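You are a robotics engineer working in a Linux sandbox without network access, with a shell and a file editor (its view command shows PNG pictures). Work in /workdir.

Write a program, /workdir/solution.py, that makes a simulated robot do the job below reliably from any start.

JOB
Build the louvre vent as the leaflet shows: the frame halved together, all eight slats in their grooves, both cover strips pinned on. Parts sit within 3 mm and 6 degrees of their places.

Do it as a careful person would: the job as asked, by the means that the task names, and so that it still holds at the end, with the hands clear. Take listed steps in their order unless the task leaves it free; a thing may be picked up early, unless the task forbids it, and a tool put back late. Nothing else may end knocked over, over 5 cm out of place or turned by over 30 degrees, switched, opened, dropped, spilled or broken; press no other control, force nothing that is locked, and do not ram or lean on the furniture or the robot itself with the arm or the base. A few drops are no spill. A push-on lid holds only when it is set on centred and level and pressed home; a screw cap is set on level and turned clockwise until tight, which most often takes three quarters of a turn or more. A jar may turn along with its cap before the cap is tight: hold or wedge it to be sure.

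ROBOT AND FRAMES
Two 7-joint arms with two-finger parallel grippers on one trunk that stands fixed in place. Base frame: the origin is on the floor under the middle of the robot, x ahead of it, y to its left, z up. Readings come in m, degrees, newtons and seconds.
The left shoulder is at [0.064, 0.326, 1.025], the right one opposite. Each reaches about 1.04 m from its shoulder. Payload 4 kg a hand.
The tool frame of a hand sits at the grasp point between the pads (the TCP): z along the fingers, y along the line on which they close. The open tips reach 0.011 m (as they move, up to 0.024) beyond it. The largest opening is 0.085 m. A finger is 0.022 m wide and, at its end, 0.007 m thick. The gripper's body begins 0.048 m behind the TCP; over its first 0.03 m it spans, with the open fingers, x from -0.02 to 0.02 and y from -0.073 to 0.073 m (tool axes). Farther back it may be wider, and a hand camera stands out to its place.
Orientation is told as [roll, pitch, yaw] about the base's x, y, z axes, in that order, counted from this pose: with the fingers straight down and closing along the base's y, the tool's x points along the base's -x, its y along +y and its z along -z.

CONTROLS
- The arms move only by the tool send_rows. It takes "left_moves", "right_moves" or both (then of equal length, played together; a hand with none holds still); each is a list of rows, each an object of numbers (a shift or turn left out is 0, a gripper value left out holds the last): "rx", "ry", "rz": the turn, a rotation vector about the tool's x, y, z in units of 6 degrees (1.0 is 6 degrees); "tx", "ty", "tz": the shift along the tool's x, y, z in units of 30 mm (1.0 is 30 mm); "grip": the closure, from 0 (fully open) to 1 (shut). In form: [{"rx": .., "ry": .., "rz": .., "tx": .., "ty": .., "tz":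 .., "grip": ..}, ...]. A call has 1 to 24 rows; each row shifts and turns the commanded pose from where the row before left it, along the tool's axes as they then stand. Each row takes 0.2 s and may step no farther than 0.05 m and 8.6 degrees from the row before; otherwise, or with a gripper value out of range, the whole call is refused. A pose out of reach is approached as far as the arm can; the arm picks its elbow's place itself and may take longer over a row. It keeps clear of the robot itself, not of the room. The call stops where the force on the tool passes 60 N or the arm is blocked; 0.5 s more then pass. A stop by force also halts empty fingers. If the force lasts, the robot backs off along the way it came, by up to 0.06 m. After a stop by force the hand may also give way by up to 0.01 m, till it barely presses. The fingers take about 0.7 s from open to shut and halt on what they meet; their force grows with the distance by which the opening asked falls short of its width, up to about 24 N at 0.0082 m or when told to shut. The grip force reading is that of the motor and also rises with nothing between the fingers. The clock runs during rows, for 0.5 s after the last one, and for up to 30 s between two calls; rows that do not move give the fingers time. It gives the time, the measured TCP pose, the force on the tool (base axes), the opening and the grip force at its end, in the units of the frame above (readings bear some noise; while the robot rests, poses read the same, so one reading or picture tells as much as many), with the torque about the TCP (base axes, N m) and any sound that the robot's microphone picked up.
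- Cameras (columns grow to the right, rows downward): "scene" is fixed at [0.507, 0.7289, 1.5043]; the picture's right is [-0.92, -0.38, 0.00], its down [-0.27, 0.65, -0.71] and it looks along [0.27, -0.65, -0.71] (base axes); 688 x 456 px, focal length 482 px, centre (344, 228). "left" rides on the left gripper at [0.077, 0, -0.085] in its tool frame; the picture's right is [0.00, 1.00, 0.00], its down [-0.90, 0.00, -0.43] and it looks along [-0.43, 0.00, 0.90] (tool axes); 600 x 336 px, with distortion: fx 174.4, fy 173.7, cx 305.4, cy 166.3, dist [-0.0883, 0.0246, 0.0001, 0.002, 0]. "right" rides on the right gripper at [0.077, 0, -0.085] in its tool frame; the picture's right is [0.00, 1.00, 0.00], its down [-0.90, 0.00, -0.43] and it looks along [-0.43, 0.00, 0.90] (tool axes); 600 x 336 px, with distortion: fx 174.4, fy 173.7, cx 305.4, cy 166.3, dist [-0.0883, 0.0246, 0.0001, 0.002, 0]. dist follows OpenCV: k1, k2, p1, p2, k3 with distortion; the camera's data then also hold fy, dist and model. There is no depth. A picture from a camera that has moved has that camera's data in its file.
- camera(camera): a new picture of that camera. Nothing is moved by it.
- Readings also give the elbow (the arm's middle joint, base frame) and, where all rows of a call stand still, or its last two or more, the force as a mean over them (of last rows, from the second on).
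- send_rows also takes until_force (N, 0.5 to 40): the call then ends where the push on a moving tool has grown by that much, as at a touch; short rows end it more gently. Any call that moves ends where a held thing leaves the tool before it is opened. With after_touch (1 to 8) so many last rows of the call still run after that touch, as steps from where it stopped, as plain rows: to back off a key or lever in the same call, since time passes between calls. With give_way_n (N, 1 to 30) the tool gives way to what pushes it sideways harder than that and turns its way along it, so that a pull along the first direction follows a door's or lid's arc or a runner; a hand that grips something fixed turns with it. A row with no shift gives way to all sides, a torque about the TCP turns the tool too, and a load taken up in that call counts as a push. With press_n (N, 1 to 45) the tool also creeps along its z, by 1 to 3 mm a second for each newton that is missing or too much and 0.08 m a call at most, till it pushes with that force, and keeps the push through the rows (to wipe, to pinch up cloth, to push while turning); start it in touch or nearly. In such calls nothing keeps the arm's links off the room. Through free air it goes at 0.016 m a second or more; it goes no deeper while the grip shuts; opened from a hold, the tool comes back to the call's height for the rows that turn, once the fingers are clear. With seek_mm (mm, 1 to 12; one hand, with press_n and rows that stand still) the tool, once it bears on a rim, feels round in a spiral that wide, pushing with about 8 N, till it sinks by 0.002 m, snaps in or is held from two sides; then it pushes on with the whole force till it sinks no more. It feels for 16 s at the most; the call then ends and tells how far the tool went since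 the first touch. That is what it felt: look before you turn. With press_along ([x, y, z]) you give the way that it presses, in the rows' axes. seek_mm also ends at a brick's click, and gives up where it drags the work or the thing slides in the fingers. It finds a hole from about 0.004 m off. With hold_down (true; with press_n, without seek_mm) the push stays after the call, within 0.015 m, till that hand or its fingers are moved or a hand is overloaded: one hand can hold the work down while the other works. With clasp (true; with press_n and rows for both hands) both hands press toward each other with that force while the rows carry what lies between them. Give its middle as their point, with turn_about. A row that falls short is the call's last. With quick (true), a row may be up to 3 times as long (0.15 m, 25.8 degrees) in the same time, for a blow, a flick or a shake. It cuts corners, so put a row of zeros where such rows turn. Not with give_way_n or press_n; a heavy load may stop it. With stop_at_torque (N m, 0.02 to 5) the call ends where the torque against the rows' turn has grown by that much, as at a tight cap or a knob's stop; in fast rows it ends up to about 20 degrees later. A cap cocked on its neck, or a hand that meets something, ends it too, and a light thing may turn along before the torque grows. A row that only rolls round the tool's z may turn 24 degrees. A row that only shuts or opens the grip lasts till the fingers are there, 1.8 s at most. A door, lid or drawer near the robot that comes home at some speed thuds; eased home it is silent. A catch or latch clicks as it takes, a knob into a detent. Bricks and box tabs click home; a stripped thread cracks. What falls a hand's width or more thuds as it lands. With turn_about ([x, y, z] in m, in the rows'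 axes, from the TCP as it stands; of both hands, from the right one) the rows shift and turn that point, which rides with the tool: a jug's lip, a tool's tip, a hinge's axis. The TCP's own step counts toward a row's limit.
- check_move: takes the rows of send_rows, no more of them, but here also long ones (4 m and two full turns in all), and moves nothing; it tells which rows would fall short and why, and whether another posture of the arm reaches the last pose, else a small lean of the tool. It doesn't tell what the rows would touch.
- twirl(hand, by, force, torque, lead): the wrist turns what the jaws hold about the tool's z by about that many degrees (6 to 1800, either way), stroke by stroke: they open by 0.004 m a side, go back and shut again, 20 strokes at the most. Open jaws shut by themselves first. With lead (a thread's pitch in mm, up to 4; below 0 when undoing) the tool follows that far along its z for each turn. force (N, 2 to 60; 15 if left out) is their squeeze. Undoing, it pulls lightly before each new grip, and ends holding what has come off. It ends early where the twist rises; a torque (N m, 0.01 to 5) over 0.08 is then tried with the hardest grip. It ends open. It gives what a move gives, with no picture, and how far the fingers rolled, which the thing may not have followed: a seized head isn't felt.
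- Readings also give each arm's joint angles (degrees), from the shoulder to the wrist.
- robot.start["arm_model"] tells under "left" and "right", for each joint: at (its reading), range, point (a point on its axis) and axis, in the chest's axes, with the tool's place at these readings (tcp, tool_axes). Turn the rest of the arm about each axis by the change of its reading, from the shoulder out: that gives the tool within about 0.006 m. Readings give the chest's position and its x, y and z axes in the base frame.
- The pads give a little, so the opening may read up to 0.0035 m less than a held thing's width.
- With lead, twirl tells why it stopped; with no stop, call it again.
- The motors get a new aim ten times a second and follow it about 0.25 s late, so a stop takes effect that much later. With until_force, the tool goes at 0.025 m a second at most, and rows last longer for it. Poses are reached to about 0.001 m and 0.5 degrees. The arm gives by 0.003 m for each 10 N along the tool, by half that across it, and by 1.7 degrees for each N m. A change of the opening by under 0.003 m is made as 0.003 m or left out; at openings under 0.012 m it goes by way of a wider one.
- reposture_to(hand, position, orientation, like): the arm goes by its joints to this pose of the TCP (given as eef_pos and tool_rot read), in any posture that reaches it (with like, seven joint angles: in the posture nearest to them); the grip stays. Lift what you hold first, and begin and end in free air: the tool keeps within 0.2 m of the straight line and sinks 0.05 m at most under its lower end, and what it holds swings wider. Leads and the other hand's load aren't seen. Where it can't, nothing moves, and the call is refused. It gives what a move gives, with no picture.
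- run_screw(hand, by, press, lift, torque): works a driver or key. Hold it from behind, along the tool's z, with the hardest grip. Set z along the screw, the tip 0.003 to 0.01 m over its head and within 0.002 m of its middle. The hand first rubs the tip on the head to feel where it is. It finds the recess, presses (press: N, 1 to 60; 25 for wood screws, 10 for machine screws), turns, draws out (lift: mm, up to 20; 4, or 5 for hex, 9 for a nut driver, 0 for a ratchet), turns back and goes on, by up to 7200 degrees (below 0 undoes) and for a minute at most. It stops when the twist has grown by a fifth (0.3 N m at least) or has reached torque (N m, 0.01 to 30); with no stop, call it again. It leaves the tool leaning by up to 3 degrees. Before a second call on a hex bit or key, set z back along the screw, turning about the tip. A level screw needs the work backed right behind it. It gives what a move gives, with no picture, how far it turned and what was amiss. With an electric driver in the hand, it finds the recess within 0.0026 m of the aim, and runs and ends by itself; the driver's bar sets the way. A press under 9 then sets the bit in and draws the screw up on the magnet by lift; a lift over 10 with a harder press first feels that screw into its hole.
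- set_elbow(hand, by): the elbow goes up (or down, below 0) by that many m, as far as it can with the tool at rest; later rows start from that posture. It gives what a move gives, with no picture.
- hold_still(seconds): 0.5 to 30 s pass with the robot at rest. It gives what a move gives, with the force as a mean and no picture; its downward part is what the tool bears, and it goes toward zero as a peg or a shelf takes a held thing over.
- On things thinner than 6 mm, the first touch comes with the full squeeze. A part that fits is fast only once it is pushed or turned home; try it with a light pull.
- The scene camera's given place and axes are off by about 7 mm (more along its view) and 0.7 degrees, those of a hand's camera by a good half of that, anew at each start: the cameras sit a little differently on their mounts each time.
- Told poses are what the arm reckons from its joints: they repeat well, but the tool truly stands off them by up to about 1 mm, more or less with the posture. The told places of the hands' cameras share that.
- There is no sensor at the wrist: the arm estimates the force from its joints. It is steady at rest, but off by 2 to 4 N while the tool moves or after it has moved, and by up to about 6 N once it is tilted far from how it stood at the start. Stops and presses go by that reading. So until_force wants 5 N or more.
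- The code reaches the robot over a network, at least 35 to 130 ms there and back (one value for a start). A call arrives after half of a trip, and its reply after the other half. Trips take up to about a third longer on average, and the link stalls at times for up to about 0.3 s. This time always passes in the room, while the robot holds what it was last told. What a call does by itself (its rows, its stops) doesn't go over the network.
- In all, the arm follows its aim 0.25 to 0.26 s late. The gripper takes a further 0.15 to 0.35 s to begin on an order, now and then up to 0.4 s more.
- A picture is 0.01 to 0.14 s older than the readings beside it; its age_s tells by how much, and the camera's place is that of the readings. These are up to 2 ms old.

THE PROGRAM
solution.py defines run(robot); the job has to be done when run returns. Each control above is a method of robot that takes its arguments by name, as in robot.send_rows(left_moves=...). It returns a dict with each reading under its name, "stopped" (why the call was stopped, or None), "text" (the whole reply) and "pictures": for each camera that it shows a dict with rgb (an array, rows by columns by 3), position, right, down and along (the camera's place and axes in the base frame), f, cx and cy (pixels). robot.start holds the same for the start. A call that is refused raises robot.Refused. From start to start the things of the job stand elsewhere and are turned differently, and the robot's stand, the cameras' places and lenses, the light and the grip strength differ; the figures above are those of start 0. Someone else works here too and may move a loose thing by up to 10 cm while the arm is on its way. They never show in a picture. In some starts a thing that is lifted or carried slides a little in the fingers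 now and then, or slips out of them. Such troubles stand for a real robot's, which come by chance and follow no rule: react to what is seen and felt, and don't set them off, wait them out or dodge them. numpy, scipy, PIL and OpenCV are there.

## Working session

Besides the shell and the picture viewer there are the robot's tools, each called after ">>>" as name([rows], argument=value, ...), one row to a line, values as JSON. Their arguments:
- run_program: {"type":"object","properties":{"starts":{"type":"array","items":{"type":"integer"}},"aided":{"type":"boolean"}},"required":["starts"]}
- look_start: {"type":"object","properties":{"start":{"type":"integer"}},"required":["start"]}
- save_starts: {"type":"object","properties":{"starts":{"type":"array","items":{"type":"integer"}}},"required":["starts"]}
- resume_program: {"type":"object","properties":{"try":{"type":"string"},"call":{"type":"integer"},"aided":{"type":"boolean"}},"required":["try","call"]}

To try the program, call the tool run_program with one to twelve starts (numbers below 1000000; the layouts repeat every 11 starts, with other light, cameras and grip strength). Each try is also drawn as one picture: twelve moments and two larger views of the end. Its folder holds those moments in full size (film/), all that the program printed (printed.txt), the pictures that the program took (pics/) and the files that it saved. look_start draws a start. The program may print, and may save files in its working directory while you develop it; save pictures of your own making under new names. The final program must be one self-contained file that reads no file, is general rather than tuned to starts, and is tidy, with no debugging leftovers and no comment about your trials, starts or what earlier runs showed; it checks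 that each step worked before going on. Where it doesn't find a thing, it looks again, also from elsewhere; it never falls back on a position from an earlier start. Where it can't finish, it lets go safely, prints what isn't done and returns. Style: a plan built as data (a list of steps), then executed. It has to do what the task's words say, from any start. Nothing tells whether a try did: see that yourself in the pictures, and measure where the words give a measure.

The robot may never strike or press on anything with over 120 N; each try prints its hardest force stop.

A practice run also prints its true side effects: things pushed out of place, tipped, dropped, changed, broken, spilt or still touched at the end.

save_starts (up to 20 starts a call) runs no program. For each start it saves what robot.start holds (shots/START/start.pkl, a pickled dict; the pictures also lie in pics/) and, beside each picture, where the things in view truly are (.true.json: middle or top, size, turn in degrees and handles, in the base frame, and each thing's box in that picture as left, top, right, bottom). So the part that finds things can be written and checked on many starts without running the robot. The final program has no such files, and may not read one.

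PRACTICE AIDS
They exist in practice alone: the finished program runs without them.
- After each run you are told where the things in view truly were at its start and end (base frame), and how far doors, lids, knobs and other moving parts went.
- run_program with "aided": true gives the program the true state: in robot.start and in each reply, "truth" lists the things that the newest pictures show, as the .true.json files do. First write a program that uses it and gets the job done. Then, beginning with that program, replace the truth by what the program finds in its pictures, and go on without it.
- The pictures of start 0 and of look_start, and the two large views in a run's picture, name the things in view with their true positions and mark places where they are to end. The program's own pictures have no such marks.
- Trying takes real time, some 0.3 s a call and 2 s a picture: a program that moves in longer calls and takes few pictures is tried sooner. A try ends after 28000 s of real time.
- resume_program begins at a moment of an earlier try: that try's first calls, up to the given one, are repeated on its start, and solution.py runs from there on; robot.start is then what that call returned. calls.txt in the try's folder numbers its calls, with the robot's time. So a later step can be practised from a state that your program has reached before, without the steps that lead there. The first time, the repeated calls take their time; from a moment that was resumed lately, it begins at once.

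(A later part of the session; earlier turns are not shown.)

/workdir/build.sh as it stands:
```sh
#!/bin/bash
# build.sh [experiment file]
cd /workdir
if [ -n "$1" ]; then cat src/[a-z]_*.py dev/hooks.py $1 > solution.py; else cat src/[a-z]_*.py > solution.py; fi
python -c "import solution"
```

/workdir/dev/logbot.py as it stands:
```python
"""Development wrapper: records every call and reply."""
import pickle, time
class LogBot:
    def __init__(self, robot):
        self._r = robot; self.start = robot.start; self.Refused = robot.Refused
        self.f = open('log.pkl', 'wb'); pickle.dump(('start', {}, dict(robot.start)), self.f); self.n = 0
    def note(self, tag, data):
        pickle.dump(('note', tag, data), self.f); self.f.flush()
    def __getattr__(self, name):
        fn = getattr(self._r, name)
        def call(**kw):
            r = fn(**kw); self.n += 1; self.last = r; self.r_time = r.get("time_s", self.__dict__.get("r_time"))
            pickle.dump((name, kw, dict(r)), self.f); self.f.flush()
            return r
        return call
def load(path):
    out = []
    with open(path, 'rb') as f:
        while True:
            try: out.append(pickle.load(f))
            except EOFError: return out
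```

```bash
cd /workdir; cat src/g_handling.py
```

```text
# ---------------------------------------------------------------- taking parts and putting them down

Leg = namedtuple('Leg', 'pose hold rest')  # a held part goes to pose; there the other hand takes it at hold, or it rests
PIN_LET_GO = HEIGHT - 6.5                  # the height of a pin's tip when the fingers let it drop home
BLURRED = {SLAT: np.inf, STRIP: 5.0}       # up to this slide, the grasp tells a held part's place better than a look


class Handling(Bench):
    def pick(self, hand, part, hold=None, opening=None, roll=np.eye(4)):
        """Takes a part that stands upright, by its usual grasp unless another is given."""
        if hold is None:
            hold, opening = USUAL[part.shape]
        tool = lambda rise: part.pose @ roll @ shift(z=rise) @ hold
        sighted = part.base if part.shape is PIN else part
        self.travel(hand, tool(55), opening)
        self.look(hand, {sighted: STANDING}, [sighted])
        self.done.discard(part.name)
        hand.move(tool(30))
        stopped = hand.move(tool(0), until_force=10, contact=True) or hand.short_of(tool(0), -UP) > 2.5
        off = untwist(hold @ inv(hand.pose) @ hand.warp @ part.pose @ roll)
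        if not stopped:
            hand.fingers(0)
        if stopped or abs(hand.width - part.shape.size[:2].min() + 1) > 3:
            self.back_out(hand, opening, tool(55), part)
        hand.take(part, inv(hold) @ twist(off * slack(inv(hold))))

    def back_out(self, hand, opening, goal, part):
        hand.fingers(opening)
        hand.move(goal, pace=15)
        self.mislay(part)
        raise Trouble(f'the {part.name} was not caught')

    def note_grip(self, hand, tally):
        """After a look: takes on where the load was seen. Returns how far its nearer corners have slid in the fingers."""
        corners = carry(hand.grip, hand.load.shape.corners)
        nearer = np.argsort(norm(corners - (77, 0, -85), axis=1))[:4]
        grip = inv(hand.pose) @ hand.load.pose
        slid = norm(carry(grip, hand.load.shape.corners) - corners, axis=1)[nearer].max()
        found, shown = tally[hand.load].sum(0)
        seen = found > 0.4 * shown
        if seen and slid > BLURRED.get(hand.load.shape, 0):
            hand.grip = grip
        hand.load.pose = hand.pose @ hand.grip
        return slid if seen else np.inf

    # ------------------------------------------------------------ parts that lie anyhow

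    def rests(self, part):
        """Places where a held part can be stood up to be taken anew. A pin is laid on the open table on either side."""
        if part.shape is PIN:
            spots = [[shift(660, side * y, self.table + 9) for y in range(260, 521, 20)] for side in (-1, 1)]
            freest = [max(row, key=lambda spot: min(90, *(clearance(PIN, spot, other) for other in self.known(part))))
                      for row in spots]
            return [spot @ turn('z', yaw) @ turn('y', angle) @ shift(z=-31)
                    for angle in (90, 120, 55) for spot in freest for yaw in range(0, 360, 30)]
        if part.shape is SLAT:
            places = [end.pose @ shift(z=HEIGHT) for end in self.ends]
        elif part.shape is END:
            places = [self.homes[part], self.span(0) @ turn('z', -90)]
        elif part.shape is STRIP:
            places = [self.homes[part], self.strip_side(part).pose @ shift(z=HEIGHT)]
        else:
            places = [self.site @ shift(JOINT_X if part is self.far else -JOINT_X), self.homes[part]]
        return [place for place in places
                if gaps(carry(shift(z=5) @ place, part.shape.skin[:, :3]), self.known(part), self.table).min() > 4]

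    def pin_holes(self, pin):
        """The pin in its hole at every heading, the handiest first."""
        strip, _, y = self.pin_joint(pin)
        outward = heading(self.near.pose) / 2 + np.copysign(20, y)
        return [shift(*carry(strip.pose, (0, y, PIN_LET_GO - HEIGHT))) @ turn('z', max(outward, -24) + yaw)
                for yaw in sorted(range(-180, 180, 15), key=abs)]

    def pin_joint(self, pin):
        """The strip and the end that a pin goes through, and the Y of that joint."""
        row, column = divmod(self.pins.index(pin), 2)
        return self.strips[row], self.ends[1 - column], JOINT_Y * (2 * column - 1)

    def strip_side(self, strip):
        return (self.far, self.near)[self.strips.index(strip)]

    def routes(self, hand, part, hold, width, rests, swaps):
        """Ways to take a part that is held so to a rest, passing it from hand to hand that often."""
        if not swaps:
            for rest, flip in itertools.product(rests, part.shape.flips):
                tool = rest @ flip @ hold
                if tilt(tool) > 80 and hand.reaches(tool) and self.room(shift(z=2) @ tool, width + 10, self.known(part)) > 1.5:
                    yield [Leg(rest @ flip, None, rest)]
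            return
        taker, middle = self.other(hand), shift(*self.site[:2, 3], self.ceiling() + 45)
        facing = middle @ turn('x', 45 * hand.side)
        for roll, yaw in itertools.product(range(45, 360, 90), (0, 180)):
            pose = middle @ turn('x', roll) @ turn('z', yaw) @ inv(part.shape.axes)
            giving, (length, across, deep) = pose @ hold, 2 * carry(inv(facing) @ pose, part.shape.corners).max(0)
            if not hand.reaches(giving) or max(giving[2, 2], hand.side * giving[1, 2]) > -0.2:
                continue
            held_at = carry(inv(middle) @ giving, 24 * UP)[0]
            for x in sorted(held_at + np.array([-48, 48]), key=abs):
                taking = facing @ shift(x, 0, deep / 2 - min(14, 0.45 * deep)) @ stance(0, 22) @ shift(z=-24)
                apart = KDTree(carry(giving, gripper_points(round(width) + 20))).query(carry(taking, gripper_points(50)))[0].min()
                if abs(x) < length / 2 - 14 and taker.reaches(taking) and apart > 8:
                    for onward in self.routes(taker, part, inv(pose) @ taking, across, rests, swaps - 1):
                        yield [Leg(pose, inv(pose) @ taking, None)] + onward

    def all_routes(self, hand, part, hold, width, rests):
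        """The routes with the fewest passes first."""
        return itertools.chain.from_iterable(self.routes(hand, part, hold, width, rests, swaps)
                                             for swaps in range(1 if part.shape is PIN else 3))

    def choose_route(self, hand, part, hold, width, rests, first=()):
        """The first route that the arm can follow after going through the poses in first."""
        for route in itertools.islice(self.all_routes(hand, part, hold, width, rests), 4):
            load = carry(inv(hold), part.shape.hull)
            if hand.can_follow([*first, *self.way(hand, [hand.at, *first][-1], route[0].pose @ hold, load)]):
                return route
        return None

    def choose_pinch(self, part):
        """The hand and the pinch that take the part most surely as it lies; a pin by its head if it can go straight home."""
        pinches = list(pin_pinches(part.pose) if part.shape is PIN else bar_pinches(part.shape, part.pose))
        choice = part.shape is PIN and self.best_pinch(part, [p for p in pinches if p.width > 12], self.pin_holes(part))
        choice = choice or self.best_pinch(part, pinches, self.rests(part))
        if not choice:
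            raise Trouble(f'the {part.name} lies where the fingers cannot take it')
        return choice

    def best_pinch(self, part, pinches, rests):
        """The hand and the best of the pinches for which there is room, and a route to one of the rests."""
        options = [(pinch.merit + 3 * np.cos(np.radians(180 - tilt(part.pose @ pinch.approach))) + self.rng.normal(0, 0.15),
                    hand, pinch) for pinch in pinches for hand in self.hands if hand.reaches(part.pose @ pinch.approach)]
        known, plenty = self.known(), 4.0
        ranked, best, unroutable = [], -np.inf, 0
        for merit, hand, pinch in sorted(options, key=lambda option: -option[0]):
            if merit + plenty < best - 1 or len(ranked) > 60 or unroutable > 400:
                break
            tool = part.pose @ pinch.approach
            deepest = tool @ shift(z=finger_reach(pinch.width) - finger_reach(pinch.opening))
            if self.room(deepest, pinch.opening, known) < 0.5:
                continue
            room = min(plenty, *(self.room(tool @ shift(z=-back), pinch.opening, known) for back in (3, 20)))
            if room > 0.5 and merit + room > best - 1:
                route = next(self.all_routes(hand, part, pinch.hold, pinch.width, rests), None)
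                unroutable += not route
                if route:
                    ranked.append((merit + room - 1.5 * (len(route) - 1), hand, pinch))
                    best = max(best, ranked[-1][0])
        for _, hand, pinch in sorted(ranked, key=lambda option: -option[0])[:12]:
            tool = part.pose @ pinch.approach
            if self.choose_route(hand, part, pinch.hold, pinch.width, rests, self.way(hand, hand.at, tool)):
                return hand, pinch
        return None

    def take_anyhow(self, part):
        """Takes and lifts a part however it lies. Returns the hand that holds it."""
        hand, pinch = self.choose_pinch(part)
        tool, hand.warp = part.pose @ pinch.approach, np.eye(4)
        self.travel(hand, tool @ shift(z=-45), pinch.opening)
        hand.move(tool @ shift(z=-16), pace=15)
        short = hand.feel(tool)
        if short:
            hand.move(tool @ shift(z=-short - 0.7), contact=True)
        if short < 2.5:
            hand.fingers(0)
        if short >= 2.5 or not 0.65 * pinch.width < hand.width < pinch.width + 5:
            self.back_out(hand, pinch.opening, tool @ shift(z=-45), part)
        hand.take(part, inv(pinch.hold))
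        length = (part.pose @ part.shape.axes)[:3, 0]
        out = UP if part.shape is PIN else np.cross(length, np.cross(length, tool[:3, 2]))
        if hand.move(shift(*30 * out / norm(out)) @ hand.at, pace=6, until_force=15):
            hand.release(10)
            self.back_out(hand, pinch.opening, tool @ shift(z=-45), part)
        return hand

    def put_aside(self, hand):
        """Stands the hand's load on a rest, from where it can be taken the usual way."""
        part = hand.load
        route = self.choose_route(hand, part, inv(hand.grip), hand.width, self.rests(part))
        for leg in route or ():
            if leg.hold is not None:
                hand = self.pass_over(hand, leg)
        if route:
            self.travel(hand, shift(z=9) @ leg.pose @ inv(hand.grip))
        self.set_down(hand)
        if route and part.shape is not PIN:
            part.pose, part.upset = leg.rest, False
        else:
            self.mislay(part)

    def set_down(self, hand):
        """Lowers the load until it bears on something, lets go and draws back."""
        goal = shift(z=self.table - 6 - carry(hand.load_at, hand.load.shape.corners)[:, 2].min()) @ hand.at
        hand.move(shift(z=hand.feel(goal) - 0.5) @ goal, contact=True)
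        hand.release(12)
        hand.move(hand.at @ shift(z=-45), pace=15)

    def pass_over(self, giver, leg):
        taker, part, tool = self.other(giver), giver.load, leg.pose @ leg.hold
        across = np.ptp(carry(inv(leg.hold), part.shape.corners)[:, 1])
        self.travel(giver, leg.pose @ inv(giver.grip))
        self.travel(taker, tool @ shift(z=-80), across + 28)
        if not taker.move(tool, pace=15, until_force=10):
            taker.fingers(0)
        caught = across - 4 < taker.width < across + 12
        if caught:
            giver.release(20)
            taker.take(part, inv(leg.hold))
        else:
            taker.fingers(across + 28)
        leaver = giver if caught else taker
        leaver.move(leaver.at @ shift(z=-80), pace=20)
        self.park(leaver)
        if not caught:
            raise Trouble(f'the {part.name} could not be passed to the other hand')
        return taker

    def make_ready(self, part):
        if part.upset:
            self.put_aside(self.take_anyhow(part))
            if part.astray:
                raise Trouble(f'the {part.name} could not be stood up')

    def tidy_up(self, coming=None):
        """Deals with what a mishap left behind. Only a pin stays in the hand, if its own step is coming."""
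        for part in [self.frame, *self.parts]:
            if part.astray:
                self.locate(part)
        for hand in self.hands:
            if hand.load and not (hand.load.shape is PIN and hand.load.name == coming):
                self.put_aside(hand)
```

```bash
cd /workdir; cat src/h_job.py; cat dev/hooks.py; cat lg
```

```text
# ---------------------------------------------------------------- the steps of the leaflet

SLID = 2.5  # mm that a part may slide in the fingers before it is taken anew
SLAT_HOPS = (0, -2, 2, -4, 4)  # offsets along its length at which a slat tries its grooves
# Offsets at which a pin tries the strip's hole and the end's. Its camera tells the tip's place worst along X.
STRIP_HOPS = [(x, y) for y in (0, 1.6, -1.6) for x in (0, 2, -2, 4, -4, 6, -6)[:3 if y else 7]]
END_HOPS = [(0, 0), *(1.7 * compass(6)[:, :2]), *(3 * compass(8)[:, :2])]


class Job(Handling):
    def measure_frame(self, loose=(), needed=()):
        """Looks at all that has been built from above."""
        stations = [self.span(y) @ shift(z=130) @ stance(-90, -20) for y in (-150, 0)]
        bars = self.frame_freedom(loosely=True)
        shown = [part for part in bars if part is not self.frame and not self.covered(part)]
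        tally = self.look(self.right, {**bars, **dict(loose)}, [*shown, *needed], stations)
        self.frame.pose = self.span(0)
        return tally

    def covered(self, side):
        return any(strip.base is self.frame and self.strip_side(strip) is side for strip in self.strips)

    def look_at_frame(self, hand, loose=(), needed=()):
        """Looks from where the hand is, which shows the frame's place but not how it is racked."""
        bars = {part: STILL if part.shape in (FAR_SIDE, NEAR_SIDE, END) else free
                for part, free in self.frame_freedom().items()}
        return self.look(hand, {**bars, **dict(loose)}, [self.frame, *needed])

    def press(self, hand, spot, above, force, yaw=0):
        """Presses with the shut fingers along the spot's Z. Returns how far over the spot they are stopped."""
        tool = lambda z: fingertip(spot @ shift(z=z), yaw, 28)
        hand.move(tool(above + 8), opening=0)
        hand.fingers(0)
        hand.move(tool(-3), pace=4, until_force=force, contact=True)
        height = hand.short_of(tool(0), -spot[:3, 2])
        hand.move(tool(above + 8))
        return height

    # ------------------------------------------------------------ the sides

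    def move_side(self, side, goal, *beside):
        """Takes a side to the pose that goal() gives: sliding it if that is close, else just clear of the table."""
        hand = self.right
        self.make_ready(side)
        for y, angle in [(-20, 0), (-50, 0)] + [(-60, angle) for angle in range(4, 29, 2)]:
            hold = grasp(side.shape, 0, y, 24 - angle / 4, -90, -24)
            roll = shift(-10) @ turn('y', -angle) @ shift(10)
            if hand.stretch(side.pose @ roll @ shift(z=55) @ hold) < REACH - 5:
                break
        start, base = side.pose, side.base
        self.pick(hand, side, hold, 40 + angle, roll)
        lift = 0 if norm((goal() - start)[:3, 3]) < 12 and not angle else 6
        things = [part for part in self.known() if not (base and part.base is base)]
        if any(clearance(side.shape, blend(start, goal(), share), thing) < 5 for share in np.linspace(0.1, 1, 7) for thing in things):
            self.travel(hand, shift(z=6) @ goal() @ inv(hand.grip))
        else:
            hand.bring(shift(z=lift) @ hand.load_at, pace=10, contact=not lift)
            hand.bring(shift(z=lift) @ goal(), pace=20, contact=not lift)
        self.note_grip(hand, self.look(hand, dict.fromkeys(beside, STANDING), beside))
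        hand.bring(shift(z=lift / 2) @ goal(), pace=10, contact=not lift)
        hand.bring(shift(z=-0.7) @ goal(), pace=3, contact=True)
        hand.release(20)
        side.pose, side.base = self.level(side.pose), base
        hand.move(shift(z=50) @ hand.at)
        self.look(hand, dict.fromkeys([side, *beside], STANDING), [side, *beside])

    def lay_far_side(self):
        goal = self.site @ shift(JOINT_X)
        if min(clearance(FAR_SIDE, blend(self.far.pose, goal, share), self.near) for share in (0, 0.5, 1)) < 45:
            self.move_side(self.near, lambda: self.site @ shift(-JOINT_X))
        self.move_side(self.far, lambda: goal)
        self.done.discard(self.near.name)
        if norm((self.far.pose - goal)[:3, 3]) > 6:
            raise Trouble('the far side does not stand at the site')

    def lay_near_side(self):
        self.move_side(self.near, lambda: self.far.pose @ shift(-2 * JOINT_X), self.far)
        self.frame.pose = self.span(0)
        self.near.base = self.far.base = self.frame

    def side_errors(self, y):
        """By how much the far side stands too far off at a joint, and too far to the left."""
        middle = blend(self.near.pose, self.far.pose, 0.5)
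        gap = carry(self.far.pose, (0, y, 0)) - carry(self.near.pose, (0, y, 0))
        return gap @ middle[:3, :2] - (2 * JOINT_X, 0)

    # ------------------------------------------------------------ the ends

    def fit_end(self, index):
        """The joints have no lead-in, so the end is tilted into the sides' notches and then slid until it drops."""
        hand, end, y = self.right, self.ends[index], (JOINT_Y, -JOINT_Y)[index]
        self.make_ready(end)
        self.measure_frame()
        if (abs(self.side_errors(y)) > (1.3, 2.5)).any():
            self.done.discard(self.near.name)
            raise Trouble('the sides do not stand square to each other')
        self.pick(hand, end)
        joint = lambda: shift(*self.span(y)[:3, 3]) @ turn('z', heading(blend(self.near.pose, self.far.pose, 0.5)))
        tilted = lambda angle, across, z: joint() @ shift(-3, across - 10, z) @ turn('x', angle) @ shift(y=10)
        self.travel(hand, joint() @ shift(z=52) @ inv(hand.grip))
        if self.note_grip(hand, self.look_at_frame(hand)) > SLID:
            raise Trouble(f'the {end.name} has slid in the fingers')
        hand.bring(tilted(15, 3, 48), pace=10)
        hand.bring(tilted(15, 3, 41.4), pace=3)
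        entered = hand.ease(tilted(15, -1, 41.4), tilted(10, -2, 41.4), tilted(5, -3, 41.4), tilted(0, -4, 41),
                            tilted(0, -4, 36), tilted(0, 0.3, 30), tilted(0, 0, 25))
        if not entered or self.note_grip(hand, self.look(hand, {}, [])) > 2 * SLID:
            hand.move(shift(z=40) @ hand.at, pace=8)
            raise Trouble(f'the {end.name} does not go into its notches')
        hand.release(10)
        end.pose = tilted(0, 0, HEIGHT / 2)
        hand.move(shift(z=30) @ hand.at)
        tip = lambda x, z: fingertip(joint() @ shift(x - 104, 0, z), 0, 28, lowest=False)
        hand.move(tip(-8, 90), opening=0)
        hand.move(tip(-8, 57))
        hand.move(tip(2, 41), pace=1, until_force=10, contact=True)
        hand.move(tip(-8, 45), tip(-8, 90))
        if abs(self.press(hand, joint() @ shift(-10, 0, HEIGHT), 23, 12)) > 2:
            self.mislay(end)
            raise Trouble(f'the {end.name} has not dropped home')
        end.pose, end.base = joint(), self.frame

    def square_frame(self):
        """The joints' play lets the frame rack, so the side that lags is pushed up by its butt."""
        hand = self.right
        for _ in range(4):
            self.measure_frame()
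            skew = self.side_errors(0)[1]
            if abs(skew) < 1.4:
                return
            side = self.near if skew > 0 else self.far
            tip = lambda y: fingertip(side.pose @ shift(0, y - 164, 32), -90, -24, lowest=False)
            self.travel(hand, tip(-7), 0)
            hand.move(tip(abs(skew) + 1), pace=1, until_force=10, contact=True)
            hand.move(tip(-7))
            side.pose = side.pose @ shift(y=abs(skew))
        raise Trouble('the frame does not come square')

    # ------------------------------------------------------------ the slats

    def seat(self, slat):
        return self.span(SLAT_ROW[-1 - self.slats.index(slat)], 7) @ SEAT

    def seated(self, slat, tally):
        """After a look: whether the slat was seen, and standing proud at neither end."""
        proud = carry(inv(self.seat(slat)) @ slat.pose, [(-70, 0, 42), (70, 0, 42)])[:, 2] - 42
        slat.pose = self.seat(slat)
        return confirmed(tally[slat]) and -5 < proud.min() and proud.max() < 2.2

    def in_grooves(self, slat):
        """Whether a slat was found in its own grooves."""
        middle = carry(inv(self.seat(slat)) @ slat.pose, (0, 0, 21))
        normal = self.seat(slat)[:3, 1] @ slat.pose[:3, 1]
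        return abs(normal) > 0.97 and (abs(middle - (0, 0, 24)) < (4, 3, 6)).all()

    def slide_in(self, hand, slat):
        """Lays the held slat against the lower lips of its grooves and slides it down them."""
        self.travel(hand, self.seat(slat) @ shift(0, 1.5, 56) @ inv(hand.grip))
        if self.note_grip(hand, self.look_at_frame(hand)) > SLID:
            raise Trouble(f'the {slat.name} has slid in the fingers')
        for hop in SLAT_HOPS:
            seat = lambda across, short: self.seat(slat) @ shift(hop, across, short)
            hand.bring(seat(1.5, 51), pace=10)
            if (hand.ease(seat(1.5, 45), seat(-1, 45), seat(-0.8, 38))
                    and hand.ease(seat(-0.3, 24 if slat is self.slats[-1] else 12))):
                hand.release(5)
                hand.move(seat(0, 45) @ inv(hand.grip), pace=15)
                return
            hand.bring(seat(0, 56), pace=6)
        raise Trouble(f'the {slat.name} does not go into its grooves')

    def fit_slat(self, index):
        hand, slat = self.left, self.slats[index]
        if not self.in_grooves(slat):
            self.make_ready(slat)
            self.pick(hand, slat)
            self.slide_in(hand, slat)
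        slat.pose, slat.base, slat.upset = self.seat(slat), self.frame, False
        for pressed in (False, True):
            if pressed:
                self.travel(hand, fingertip(self.seat(slat) @ shift(z=72), 0, 28))
                self.press(hand, self.seat(slat) @ shift(z=42), 22, 10)
            station = self.level(slat.pose, 115) @ shift(y=55) @ stance(90, -20)
            if self.seated(slat, self.look(hand, {**self.frame_freedom(), slat: GROOVED}, [self.frame], [station])):
                return
        self.mislay(slat)
        raise Trouble(f'the {slat.name} does not lie home in its grooves')

    def check_slats(self):
        tally = self.measure_frame(dict.fromkeys(self.slats, GROOVED))
        shifted = {slat.name for slat in self.slats if not self.seated(slat, tally)}
        if shifted:
            self.done -= shifted
            raise Trouble('not all slats lie home')

    # ------------------------------------------------------------ the cover strips and their pins

    def fit_strip(self, index):
        hand, strip = self.right, self.strips[index]
        place = lambda z: self.strip_side(strip).pose @ shift(z=HEIGHT + z)
        self.make_ready(strip)
        self.pick(hand, strip)
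        self.travel(hand, place(12) @ inv(hand.grip))
        if self.note_grip(hand, self.look_at_frame(hand)) == np.inf:
            raise Trouble(f'the {strip.name} has slid in the fingers')
        hand.bring(place(3), pace=10)
        hand.bring(place(-0.7), pace=3, contact=True)
        hand.release(14)
        strip.pose, strip.base = self.level(strip.pose, HEIGHT), self.frame
        hand.move(shift(z=50) @ hand.at)
        self.look_at_frame(hand, {strip: STANDING}, [strip])
        holes = [(0, -JOINT_Y, 0), (0, JOINT_Y, 0)]
        if abs(carry(inv(place(0)) @ strip.pose, holes) - holes).max() > 1.6:
            raise Trouble(f'the holes of the {strip.name} are not over those of the frame')

    def sink(self, hand, mouth, hops, above, depth):
        """Lowers the held pin into a hole, lifting it and trying beside wherever it bears. Returns the offset that did."""
        for hop in hops:
            tool = lambda z: mouth @ shift(*hop, z) @ inv(hand.grip)
            hand.move(tool(above), pace=10, contact=True)
            if hand.feel(tool(-depth)) < 2.2:
                return shift(*hop)
            hand.move(tool(above), contact=True)
        hand.move(shift(z=25) @ hand.at, pace=10)
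        raise Trouble(f'the {hand.load.name} does not find its hole')

    def fit_pin(self, index):
        pin = self.pins[index]
        strip, end, y = self.pin_joint(pin)
        if pin.upset and not self.holder(pin):
            self.take_anyhow(pin)
        elif not self.holder(pin):
            self.pick(self.left, pin)
        hand = self.holder(pin)
        route = hand.width > 12 and self.choose_route(hand, pin, inv(hand.grip), hand.width, self.pin_holes(pin))
        if not route:
            self.put_aside(hand)
            raise Trouble(f'the {pin.name} has to be taken another way')
        over = lambda point: shift(*point) @ turn('z', heading(route[0].pose))
        self.travel(hand, over(carry(strip.pose, (0, y, 34))) @ inv(hand.grip))
        self.look_at_frame(hand, {self.frame: RESTING}, [strip])
        mouth = lambda z: over(carry(strip.pose, (0, y, 12 + z)))
        hand.bring(mouth(6), pace=10)
        short, hop = hand.feel(mouth(-8) @ inv(hand.grip)), np.eye(4)
        if short > 2.2:
            hand.grip = hand.grip @ shift(z=8 - short)
            hand.bring(mouth(9), pace=10)
            self.note_grip(hand, self.look_at_frame(hand, {self.frame: RESTING}))
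            hop = self.sink(hand, mouth(0), STRIP_HOPS, 3, 6)
        joint = carry(end.pose, (np.copysign(JOINT_X, 0.5 - self.strips.index(strip)), 0, HEIGHT))
        self.sink(hand, over(joint) @ hop, END_HOPS, 3, HEIGHT - PIN_LET_GO)
        hand.release(10)
        pin.pose, pin.base, pin.upset = shift(*joint - 14 * UP), self.frame, False
        hand.move(shift(z=30) @ hand.at, pace=15)
        head, yaw = pin.pose @ shift(z=38), heading(self.pin_holes(pin)[0])
        self.travel(self.left, fingertip(head @ shift(z=24), yaw, 28), 0)
        if not any(abs(self.press(self.left, head, 16, force, yaw)) < 1.7 for force in (10, 25)):
            self.mislay(pin)
            raise Trouble(f'the {pin.name} is not home')

    def withdraw(self):
        for hand in self.hands:
            self.park(hand)

    def let_go(self):
        """Puts down whatever is held and takes the hands away."""
        for hand in self.hands:
            for action in (self.put_aside, self.set_down, self.park):
                if hand.load or action == self.park:
                    try:
                        action(hand)
                    except (Trouble, hand.robot.Refused) as trouble:
                        print(f'While letting go: {trouble}')


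# ---------------------------------------------------------------- the plan

TRIES = 8
PLAN = [('survey', Job.survey),
        ('far side', Job.lay_far_side),
        ('near side', Job.lay_near_side),
        *[(f'end {i + 1}', Job.fit_end, i) for i in range(2)],
        ('squaring the frame', Job.square_frame),
        *[(f'slat {i + 1}', Job.fit_slat, i) for i in range(8)],
        ('checking the slats', Job.check_slats),
        ('squaring the louvre', Job.square_frame),
        *[(f'cover strip {i + 1}', Job.fit_strip, i) for i in range(2)],
        *[(f'pin {i + 1}', Job.fit_pin, i) for i in range(4)],
        ('last check', Job.square_frame),
        ('withdrawing', Job.withdraw)]


def execute(job, plan, mishaps):
    """Always runs the first step that is not done; a step that fails, or is undone by a later one, comes again."""
    tries = dict.fromkeys((name for name, *_ in plan), 0)
    while pending := [step for step in plan if step[0] not in job.done]:
        name, action, *arguments = pending[0]
        tries[name] += 1
        if tries[name] > TRIES:
            job.let_go()
            print('Not done:', ', '.join(name for name, *_ in pending))
            return
        try:
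            job.tidy_up(name)
            action(job, *arguments)
            job.done.add(name)
        except mishaps as trouble:
            print(f'{name}: {trouble}')
    print('The louvre vent is built.')


def run(robot):
    execute(Job(robot), PLAN, (Trouble, robot.Refused))


# ================================================================ development hooks
import sys, pickle, os, time, traceback, builtins
sys.path.insert(0,'/workdir/dev')
from logbot import LogBot
np.set_printoptions(precision=2,suppress=True,linewidth=200)
BOT=[None];JOB=[None];QUIET=[False]
SHAPES=dict(FAR_SIDE=FAR_SIDE,NEAR_SIDE=NEAR_SIDE,END=END,STRIP=STRIP,SLAT=SLAT,PIN=PIN,BLOCK=BLOCK,RACK=RACK,FRAME=FRAME,LEAFLET=LEAFLET)
def N():return BOT[0].n if BOT[0] else 0
def log(*a):
    if QUIET[0]:return
    with open('dev.txt','a') as f:builtins.print(f'[{N()}]',*a,file=f)
def print(*a):
    builtins.print(f'[{N()}]',*a);log('PRINT',*a)
def bright(view,scale=1.5):
    im=(255*(view.lens['rgb']/255.)**.75).astype(np.uint8)[...,::-1];return cv2.resize(im,None,fx=scale,fy=scale,interpolation=cv2.INTER_CUBIC)
def dot(im,u,c,scale,r=9):cv2.circle(im,tuple(((u+.5)*scale*8-4).astype(int)),r,c,-1,cv2.LINE_AA,3)
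def draw(view,parts,loose,scale=1.5,reach=2):
    im=bright(view,scale)
    c,_=cv2.findContours(cv2.resize(view.free,None,fx=scale,fy=scale,interpolation=0),cv2.RETR_LIST,cv2.CHAIN_APPROX_NONE);cv2.drawContours(im,c,-1,(255,128,0),1)
    for p in [p for p in loose if len(shown_edges(view,p))]:
        m=Match(view,p,parts,reach)
        if not len(m.edges):continue
        e,P,_=m.misfit()
        for u,w,ee in zip(view.project(P),m.weight,e):dot(im,u,(0,255,0) if w>.3 and abs(ee)<1 else (0,0,255),scale)
    return im[::-1,::-1].copy()
def overlay(v,shape,pose):
    im=bright(v,1);r=shape.skin;r=r[np.cross(r[:,3:6],r[:,6:9]).any(1)]
    for u in v.project(carry(inv(v.camera)@v.warp@pose,r[:,:3])):dot(im,u,(255,0,0),1,3 if shape is PIN else 8)
    return im[::-1,::-1]
KEY={FAR_SIDE:'far',NEAR_SIDE:'near',END:'vent end',STRIP:'strip',SLAT:'slat',PIN:'pin'}
def true_error(shape,pose,T=None):
    T=T or (getattr(BOT[0],'last',{}) or {}).get('truth') or []
    c=(pose@shape.axes)[:3,3];E=[(np.array(t['centre'])*1000-c,t) for t in T if KEY.get(shape,'?') in t['name']]
    if not E:return ''
    e,t=min(E,key=lambda e:norm(e[0]));return f"TRUE {(e@pose[:3,:3]).round(1)}"+(f" BIG at {t['centre']} yaw {t['yaw']} tilt {t.get('tilt')}" if norm(e)>2.5 else '')
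_fit=fit
def fit(views,loose,parts,*a,**k):
    before={p:p.pose for p in loose};tally=_fit(views,loose,parts,*a,**k)
    if QUIET[0]:return tally
    if len(views)<3:cv2.imwrite(f'fit{N():04d}.jpg',np.vstack([draw(v,parts,loose) for v in views]))
    v=views[-1];log('fit',v.hand.name,len(views),'warp',untwist(inv(v.camera)@v.warp@v.camera),a[:1])
    if len(views)>2:return tally
    for p in loose:
        held=p is v.hand.load
        log('      ',p.name,'HELD' if held else '',untwist(inv(before[p])@p.pose),tally[p].astype(int).tolist(),'' if confirmed(tally[p]) or p.shape is FRAME else 'missed',true_error(p.shape,inv(v.warp)@p.pose if held else p.pose))
    return tally
_search=search
def search(views,shape,known,table,spots,rng,upright=False):
    t=time.time();pose,share=_search(views,shape,known,table,spots,rng,upright)
    if QUIET[0]:return pose,share
    T=[t for v in views for t in getattr(v,'truth',None) or []]
    if KEEP and shape in SHAPES.values():
        with open(f'case{N():04d}_{len(spots)}.pkl','wb') as f:Saver(f).dump((views,shape,known,table,spots[:2000].mean(0),spots[:2000].std(0),len(spots),upright,T))
    log('SEARCH',len(views),len(spots),'share %.2f'%share,(pose@shape.axes)[:3,3],'tilt %.0f'%tilt(pose),'%.0fs'%(time.time()-t),true_error(shape,pose,T))
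    ims=[overlay(v,shape,pose) for v in views[-6:]];ims+=[ims[0]*0]*(len(ims)%2)
    cv2.imwrite(f'search{N():04d}_{int(t)%1000}.jpg',np.vstack([np.hstack(ims[i:i+2]) for i in range(0,len(ims),2)]));return pose,share
def traced(cls,name,show=lambda r:r):
    f=getattr(cls,name)
    def g(self,*a,**k):
        t=time.time();r=f(self,*a,**k);log(name.upper(),show(r),*(['%.0fs'%(time.time()-t)] if time.time()-t>5 else []));return r
    setattr(cls,name,g)
traced(Job,'note_grip',lambda r:'%.1f'%r);traced(Job,'press',lambda r:'%.1f'%r);traced(Job,'side_errors');traced(Job,'stands_ready');traced(Job,'sink',lambda r:r[:2,3])
traced(Hand,'ease');traced(Hand,'feel',lambda r:'%.1f'%r);traced(Hand,'can_follow');traced(Job,'seated')
traced(Job,'choose_pinch',lambda r:(r[0].name,round(r[1].merit,1),r[1].width,r[1].opening,untwist(r[1].approach@DOWN),untwist(r[1].hold@DOWN)))
traced(Job,'choose_route',lambda r:r and [l.pose[:3,3].round() for l in r])
_view=Hand.view
def _v(self):
    v=_view(self);v.truth=BOT[0].last.get('truth');return v
Hand.view=_v
_move=Hand.move
def _logged(self,*goals,**kw):
    s=_move(self,*goals,**kw)
    log('  move',self.name,self.pose[:3,3].round(1),'err',(self.pose-self.warp@goals[-1])[:3,3],'F',self.force,'w %.1f'%self.width,'st %d'%self.stretch(self.pose),s or '')
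    return s
Hand.move=_logged
DROPS={};KEEP=[]
_send=Hand.send
def _dropping(self,rows,**o):
    if self.load and DROPS.get(self.load.name) and len(rows)>5 and not o:
        share=DROPS[self.load.name].pop(0)
        if share is not None:
            k=max(2,int(len(rows)*share));rows=[dict(r) for r in rows[:k+1]];rows[k-2]['grip']=1-(self.width+12)/85
            self.robot.send_rows(**{f'{self.name}_moves':rows})
            self.read(self.robot.send_rows(**{f'{self.name}_moves':[{'grip':1}]}),anchor=True)
            log('INJECTED DROP',self.pose[:3,3].round());rows=[{'grip':1}]
    return _send(self,rows,**o)
Hand.send=_dropping
class Saver(pickle.Pickler):
    def persistent_id(s,o):
        if isinstance(o,Shape):return next(k for k,v in SHAPES.items() if v is o)
        if o is BOT[0]:return 'BOT'
        if isinstance(o,type) and o.__name__ in('Job','Hand','Part','View'):return o.__name__
class Loader(pickle.Unpickler):
    def persistent_load(s,k):return BOT[0] if k=='BOT' else globals()[k]
def save(job,tag=''):
    with open(f'state{N():04d}.pkl','wb') as f:Saver(f).dump(job)
    log('====',tag)
def upgrade(job):
    if not hasattr(job,'leaflet'):job.leaflet=Part('leaflet',LEAFLET,shift(980,0,740));job.parts.append(job.leaflet)
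    return job
def begin(robot,path=None):
    BOT[0]=LogBot(robot)
    if not path:JOB[0]=Job(BOT[0]);return JOB[0]
    JOB[0]=upgrade(Loader(open(path,'rb')).load());BOT[0].n=int(path[-8:-4]);return JOB[0]
def saving(plan):
    def wrap(name,f):
        def g(job,*a):
            log('---- begin',name);f(job,*a);job.done.add(name);save(job,name)
        return g
    return [(name,wrap(name,f),*a) for name,f,*a in plan]
def verdict(job):
    """Compares the truth of the last pictures with the leaflet."""
    T={}
    for y in(-170,0):
        job.view_from(job.right,job.span(y)@shift(z=130)@stance(-90,-20))
        for t in BOT[0].last.get('truth') or []:T[t['name'],tuple(t['centre'])]=t
    T=list(T.values());job.park(job.right)
    if not T:return
    F=job.near.pose@shift(80);want=[(FAR_SIDE,F@shift(80)),(NEAR_SIDE,F@shift(-80))]+[(END,F@shift(y=y)) for y in(-140,140)]+[(SLAT,F@shift(y=y)@SEAT) for y in SLAT_ROW]+[(STRIP,F@shift(x,0,44)) for x in(-80,80)]+[(PIN,F@shift(x,y,30)) for x in(-80,80) for y in(-140,140)]
    out=[]
    for sh,p in want:
        c=(p@sh.axes)[:3,3];d=[norm(np.array(t['centre'])*1000-c) for t in T if KEY[sh] in t['name']];out.append('%.1f'%min(d) if d and min(d)<25 else '?')
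    print('VERDICT',' '.join(out))
def run_plan(robot,path=None,plan=PLAN,check=True):
    return go(begin(robot,path),plan,check)
def go(job,plan=PLAN,check=True):
    try:
        execute(job,saving(plan),(Trouble,BOT[0].Refused))
        if check and 'withdrawing' in job.done:verdict(job)
    except Exception:print(traceback.format_exc()[-1500:])
    return job
#!/bin/bash
# lg RUN from to [all]
f=/workdir/runs/$1/dev.txt
if [ "$4" = all ]; then pat='^$'; elif [ "$4" = fits ]; then pat='  move\|   frame'; else pat='  move\|   frame\|   end . \+\[\|far side \+\[\|near side \+\[\|^[^ ]* fit \|====\|SEATED True\|EASE True'; fi
awk -F'[][]' -v a=$2 -v b=$3 '$2>=a && $2<=b' $f | grep -v "$pat" | cut -c1-${W:-160}
```

```bash
cd /workdir; ./build.sh; wc -l solution.py; nproc; free -g | head -2; df -h /workdir | tail -1
```

```text
1759 solution.py
2
               total        used        free      shared  buff/cache   available
Mem:               3           0           3           0           0           3
/dev/vda        252G  4.5G   77G   6% /
```

>>> run_program(starts=[22,24,26,30])

```text
start 22: the program ran to its end; ended at 1062 s after 669 calls; force stops 0; side effects: none; picture: runs/032_start22/film.png
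truly, at the start (base frame, m): far vent side middle [0.849, -0.017, 0.762], turned -93.0 degrees; near vent side middle [0.565, 0.029, 0.762], turned -94.0 degrees; vent end middle [0.797, -0.232, 0.762], turned -95.0 degrees; cover strip middle [0.755, -0.345, 0.746], turned -2.0 degrees; vent end middle [0.721, -0.297, 0.762], turned -90.0 degrees; cover strip middle [0.768, -0.446, 0.746], turned 6.0 degrees; louvre slat middle [0.773, 0.446, 0.769], turned -98.0 degrees; louvre slat middle [0.769, 0.418, 0.769], turned -98.0 degrees; louvre slat middle [0.766, 0.389, 0.769], turned -98.0 degrees; louvre slat middle [0.762, 0.36, 0.769], turned -98.0 degrees; louvre slat middle [0.758, 0.331, 0.769], turned -98.0 degrees; louvre slat middle [0.754, 0.303, 0.769], turned -98.0 degrees; louvre slat middle [0.75, 0.274, 0.769], turned -98.0 degrees; louvre slat middle [0.746, 0.245, 0.769], turned -98.0 degrees; headed pin middle [0.606, 0.396, 0.769], turned -94.0 degrees; headed pin middle [0.603, 0.358, 0.769], turned -94.0 degrees
truly, at the end (base frame, m): far vent side middle [0.719, 0.046, 0.762], turned -96.0 degrees; near vent side middle [0.559, 0.062, 0.762], turned -96.0 degrees; vent end middle [0.654, 0.193, 0.762], turned -96.0 degrees; cover strip middle [0.719, 0.046, 0.79], turned 84.0 degrees; vent end middle [0.625, -0.085, 0.762], turned -96.0 degrees; cover strip middle [0.56, 0.062, 0.79], turned 84.0 degrees; louvre slat middle [0.628, -0.047, 0.764], turned -96.0 degrees; louvre slat middle [0.631, -0.019, 0.764], turned -96.0 degrees; louvre slat middle [0.634, 0.01, 0.764], turned -96.0 degrees; louvre slat middle [0.638, 0.039, 0.764], turned -96.0 degrees; louvre slat middle [0.641, 0.068, 0.764], turned 84.0 degrees; louvre slat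 middle [0.643, 0.097, 0.764], turned -96.0 degrees; louvre slat middle [0.647, 0.126, 0.764], turned -96.0 degrees; louvre slat middle [0.649, 0.154, 0.764], turned -96.0 degrees; headed pin middle [0.574, 0.202, 0.789], turned -72.0 degrees; headed pin middle [0.545, -0.077, 0.789], turned -126.0 degrees
end 2: the sides do not stand square to each other
end 2: the end 2 slipped out of the fingers
slat 4: the slat 4 does not lie home in its grooves
slat 4: the slat 4 does not lie home in its grooves
slat 4: the slat 4 does not lie home in its grooves
checking the slats: not all slats lie home
The louvre vent is built.

start 24: the program ran to its end; ended at 605 s after 431 calls; force stops 0; side effects: none; picture: runs/032_start24/film.png
truly, at the start (base frame, m): far vent side middle [0.824, -0.016, 0.762], turned -79.0 degrees; near vent side middle [0.568, 0.028, 0.762], turned -92.0 degrees; vent end middle [0.801, -0.229, 0.762], turned -92.0 degrees; cover strip middle [0.77, -0.337, 0.746], turned -3.0 degrees; vent end middle [0.687, -0.284, 0.762], turned -93.0 degrees; cover strip middle [0.694, -0.419, 0.746], turned -1.0 degrees; louvre slat middle [0.726, 0.438, 0.769], turned -81.0 degrees; louvre slat middle [0.73, 0.409, 0.769], turned -81.0 degrees; louvre slat middle [0.735, 0.38, 0.769], turned -81.0 degrees; louvre slat middle [0.739, 0.352, 0.769], turned -81.0 degrees; louvre slat middle [0.743, 0.323, 0.769], turned -81.0 degrees; louvre slat middle [0.748, 0.294, 0.769], turned -81.0 degrees; louvre slat middle [0.752, 0.266, 0.769], turned -81.0 degrees; louvre slat middle [0.757, 0.237, 0.769], turned -81.0 degrees; headed pin middle [0.613, 0.348, 0.769], turned -89.0 degrees; headed pin middle [0.613, 0.31, 0.769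], turned -89.0 degrees
truly, at the end (base frame, m): far vent side middle [0.751, -0.016, 0.762], turned -102.0 degrees; near vent side middle [0.595, 0.018, 0.762], turned -102.0 degrees; vent end middle [0.702, 0.138, 0.762], turned -102.0 degrees; cover strip middle [0.752, -0.016, 0.79], turned 78.0 degrees; vent end middle [0.644, -0.136, 0.762], turned -102.0 degrees; cover strip middle [0.595, 0.018, 0.79], turned 78.0 degrees; louvre slat middle [0.652, -0.099, 0.764], turned -102.0 degrees; louvre slat middle [0.657, -0.07, 0.764], turned -102.0 degrees; louvre slat middle [0.663, -0.042, 0.764], turned -102.0 degrees; louvre slat middle [0.67, -0.014, 0.764], turned -102.0 degrees; louvre slat middle [0.676, 0.015, 0.764], turned -102.0 degrees; louvre slat middle [0.682, 0.043, 0.764], turned -102.0 degrees; louvre slat middle [0.688, 0.071, 0.764], turned -102.0 degrees; louvre slat middle [0.693, 0.1, 0.764], turned -102.0 degrees; headed pin middle [0.624, 0.155, 0.789], turned -75.0 degrees; headed pin middle [0.566, -0.119, 0.789], turned -112.0 degrees
end 2: the sides do not stand square to each other
slat 6: the slat 6 has slid in the fingers
cover strip 1: the holes of the cover strip 1 are not over those of the frame
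The louvre vent is built.

start 26: the program ran to its end; ended at 833 s after 575 calls; force stops 0; side effects: none; picture: runs/032_start26/film.png
truly, at the start (base frame, m): far vent side middle [0.788, -0.019, 0.762], turned -77.0 degrees; near vent side middle [0.695, 0.014, 0.762], turned -85.0 degrees; vent end middle [0.679, -0.232, 0.762], turned -93.0 degrees; cover strip middle [0.85, -0.345, 0.746], turned 3.0 degrees; vent end middle [0.681, -0.276, 0.762], turned -90.0 degrees; cover strip middle [0.719, -0.443, 0.746], turned -16.0 degrees; louvre slat middle [0.769, 0.437, 0.769], turned -93.0 degrees; louvre slat middle [0.767, 0.408, 0.769], turned -93.0 degrees; louvre slat middle [0.766, 0.379, 0.769], turned -93.0 degrees; louvre slat middle [0.764, 0.35, 0.769], turned -93.0 degrees; louvre slat middle [0.762, 0.321, 0.769], turned -93.0 degrees; louvre slat middle [0.761, 0.292, 0.769], turned -93.0 degrees; louvre slat middle [0.759, 0.263, 0.769], turned -93.0 degrees; louvre slat middle [0.757, 0.234, 0.769], turned -93.0 degrees; headed pin middle [0.575, 0.372, 0.769], turned -92.0 degrees; headed pin middle [0.574, 0.334, 0.769], turned -92.0 degrees
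truly, at the end (base frame, m): far vent side middle [0.733, 0.028, 0.762], turned -96.0 degrees; near vent side middle [0.573, 0.045, 0.762], turned -96.0 degrees; vent end middle [0.668, 0.176, 0.762], turned -96.0 degrees; cover strip middle [0.733, 0.028, 0.79], turned 84.0 degrees; vent end middle [0.638, -0.103, 0.762], turned -96.0 degrees; cover strip middle [0.574, 0.046, 0.79], turned 84.0 degrees; louvre slat middle [0.642, -0.065, 0.764], turned -96.0 degrees; louvre slat middle [0.646, -0.036, 0.764], turned -96.0 degrees; louvre slat middle [0.649, -0.007, 0.764], turned -96.0 degrees; louvre slat middle [0.652, 0.022, 0.764], turned -96.0 degrees; louvre slat middle [0.655, 0.051, 0.764], turned -96.0 degrees; louvre slat middle [0.658, 0.079, 0.764], turned -96.0 degrees; louvre slat middle [0.662, 0.108, 0.764], turned -96.0 degrees; louvre slat middle [0.664, 0.137, 0.764], turned -96.0 degrees; headed pin middle [0.588, 0.185, 0.789], turned -73.0 degrees; headed pin middle [0.559, -0.094, 0.789], turned -107.0 degrees
end 1: the end 1 has not dropped home
end 1: the sides do not stand square to each other
end 1: the end 1 was not caught
end 1: the end 1 slipped out of the fingers
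end 2: the sides do not stand square to each other
The louvre vent is built.

start 30: the program ran to its end; ended at 609 s after 413 calls; force stops 0; side effects: none; picture: runs/032_start30/film.png
truly, at the start (base frame, m): far vent side middle [0.794, -0.025, 0.762], turned -104.0 degrees; near vent side middle [0.626, -0.037, 0.762], turned -108.0 degrees; vent end middle [0.736, -0.229, 0.762], turned -88.0 degrees; cover strip middle [0.738, -0.343, 0.746], turned 1.0 degrees; vent end middle [0.717, -0.283, 0.762], turned -83.0 degrees; cover strip middle [0.8, -0.453, 0.746], turned 12.0 degrees; louvre slat middle [0.736, 0.422, 0.769], turned -92.0 degrees; louvre slat middle [0.735, 0.393, 0.769], turned -92.0 degrees; louvre slat middle [0.733, 0.364, 0.769], turned -92.0 degrees; louvre slat middle [0.732, 0.335, 0.769], turned -92.0 degrees; louvre slat middle [0.731, 0.306, 0.769], turned -92.0 degrees; louvre slat middle [0.73, 0.277, 0.769], turned -92.0 degrees; louvre slat middle [0.728, 0.248, 0.769], turned -92.0 degrees; louvre slat middle [0.727, 0.219, 0.769], turned -92.0 degrees; headed pin middle [0.577, 0.283, 0.769], turned -93.0 degrees; headed pin middle [0.575, 0.246, 0.769], turned -93.0 degrees
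truly, at the end (base frame, m): far vent side middle [0.783, -0.011, 0.762], turned -100.0 degrees; near vent side middle [0.625, 0.018, 0.762], turned -100.0 degrees; vent end middle [0.729, 0.141, 0.762], turned -100.0 degrees; cover strip middle [0.783, -0.011, 0.79], turned 80.0 degrees; vent end middle [0.679, -0.135, 0.762], turned -100.0 degrees; cover strip middle [0.626, 0.018, 0.79], turned 80.0 degrees; louvre slat middle [0.685, -0.097, 0.764], turned -100.0 degrees; louvre slat middle [0.691, -0.068, 0.764], turned -100.0 degrees; louvre slat middle [0.695, -0.04, 0.764], turned -100.0 degrees; louvre slat middle [0.701, -0.011, 0.764], turned -100.0 degrees; louvre slat middle [0.706, 0.017, 0.764], turned -100.0 degrees; louvre slat middle [0.711, 0.046, 0.764], turned -100.0 degrees; louvre slat middle [0.717, 0.074, 0.764], turned -100.0 degrees; louvre slat middle [0.722, 0.103, 0.764], turned -100.0 degrees; headed pin middle [0.65, 0.156, 0.789], turned -74.0 degrees; headed pin middle [0.6, -0.12, 0.789], turned -113.0 degrees
end 2: the sides do not stand square to each other
The louvre vent is built.
```

View /workdir/runs/032_start30/film.png

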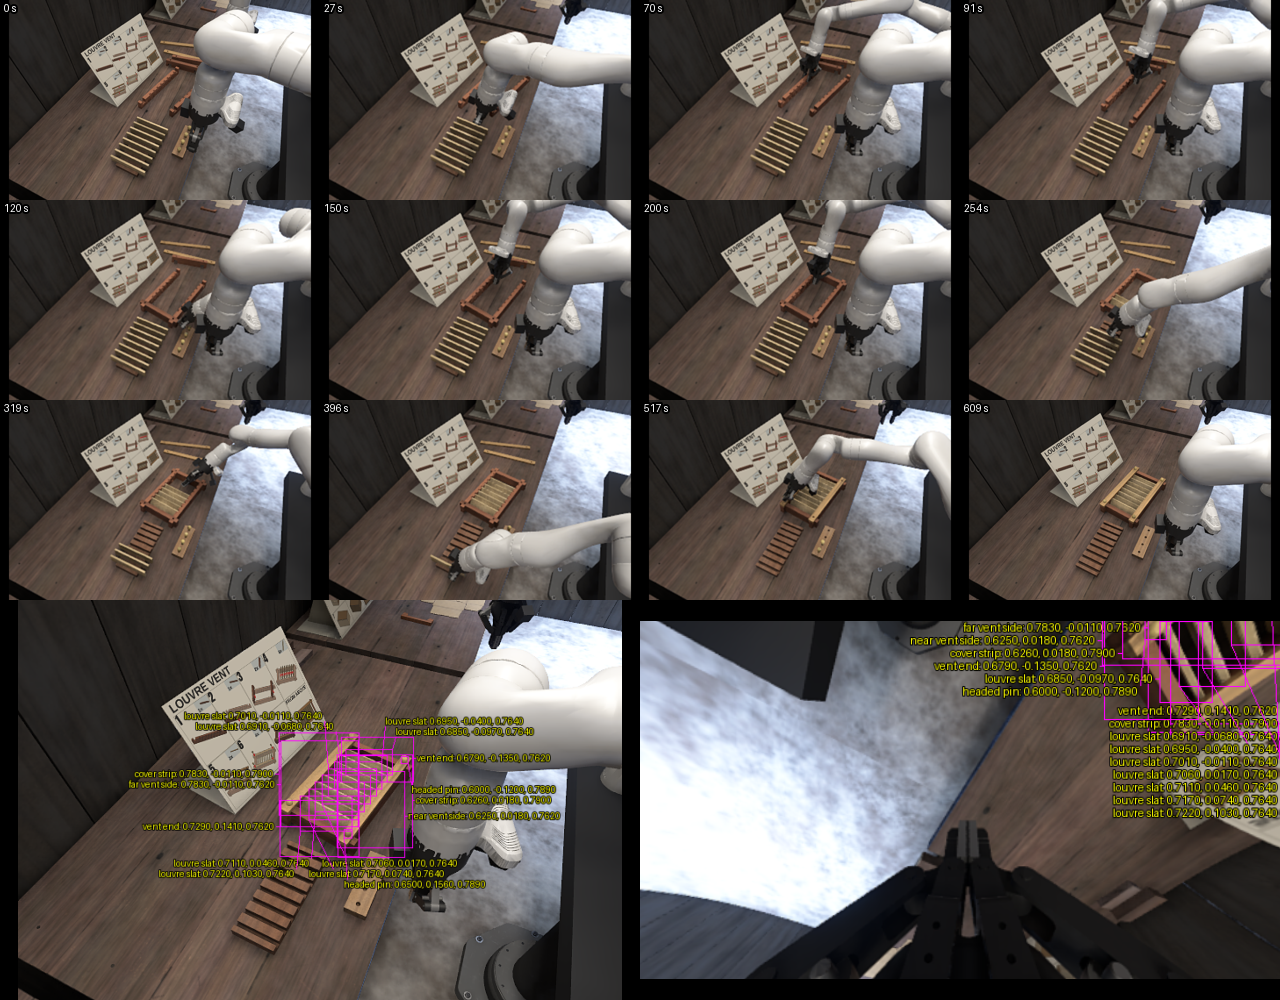

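```bash
cd /workdir; ls runs/032_start22 runs/032_start22/film; ls runs/032_start22/pics | wc -l; head -c 1500 runs/032_start22/calls.txt; du -sh runs
```

```text
runs/032_start22:
calls.txt
film
film.png
pics
printed.txt
solution.py

runs/032_start22/film:
00_0s.png
01_49s.png
02_93s.png
03_118s.png
04_171s.png
05_256s.png
06_359s.png
07_497s.png
08_685s.png
09_805s.png
10_942s.png
11_1062s.png
254
1 1.9 s reposture_to
2 15.9 s reposture_to
3 19.7 s send_rows
4 19.8 s camera
5 22.0 s send_rows
6 22.1 s camera
7 25.2 s send_rows
8 25.2 s camera
9 28.7 s send_rows
10 28.8 s camera
11 32.2 s send_rows
12 32.3 s camera
13 35.3 s send_rows
14 38.6 s send_rows
15 38.7 s camera
16 42.1 s send_rows
17 42.2 s camera
18 45.2 s send_rows
19 45.4 s camera
20 48.7 s send_rows
21 48.8 s camera
22 58.1 s send_rows
23 61.3 s send_rows
24 62.1 s send_rows
25 62.9 s send_rows
26 63.7 s send_rows
27 64.5 s send_rows
28 65.4 s send_rows
29 66.3 s send_rows
30 67.1 s send_rows
31 76.5 s send_rows
32 76.6 s camera
33 77.6 s send_rows
34 79.4 s send_rows
35 80.8 s send_rows
36 81.7 s send_rows
37 83.7 s send_rows
38 83.8 s camera
39 84.6 s send_rows
40 85.6 s send_rows
41 86.8 s send_rows
42 87.8 s send_rows
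43 87.9 s camera
44 89.9 s send_rows
45 90.0 s camera
46 90.8 s send_rows
47 92.8 s send_rows
48 94.0 s send_rows
49 94.8 s send_rows
50 96.0 s send_rows
51 96.0 s camera
52 96.9 s send_rows
53 97.9 s send_rows
54 99.1 s send_rows
55 100.1 s send_rows
56 100.2 s camera
57 102.2 s send_rows
58 102.3 s camera
59 104.2 s send_rows
60 104.2 s camera
61 108.7 s send_rows
62 108.8 s camera
63 109.8 s send_rows
64 111.6 s send_rows
65 112.8 s send_rows
66 117.6 s send_rows
67 117.7 s camera
68 118.8 s send_rows
69 120.0 s send_rows
70 123.8 s send_rows
71 124.0 s camera
72 125.2 s send_rows
73 126.7 s send_rows
74 128.1 s send_rows
75 128.9 s send_rows
76 134.1 s send_rows
77 135.2 s send_rows
73.1G	runs
```

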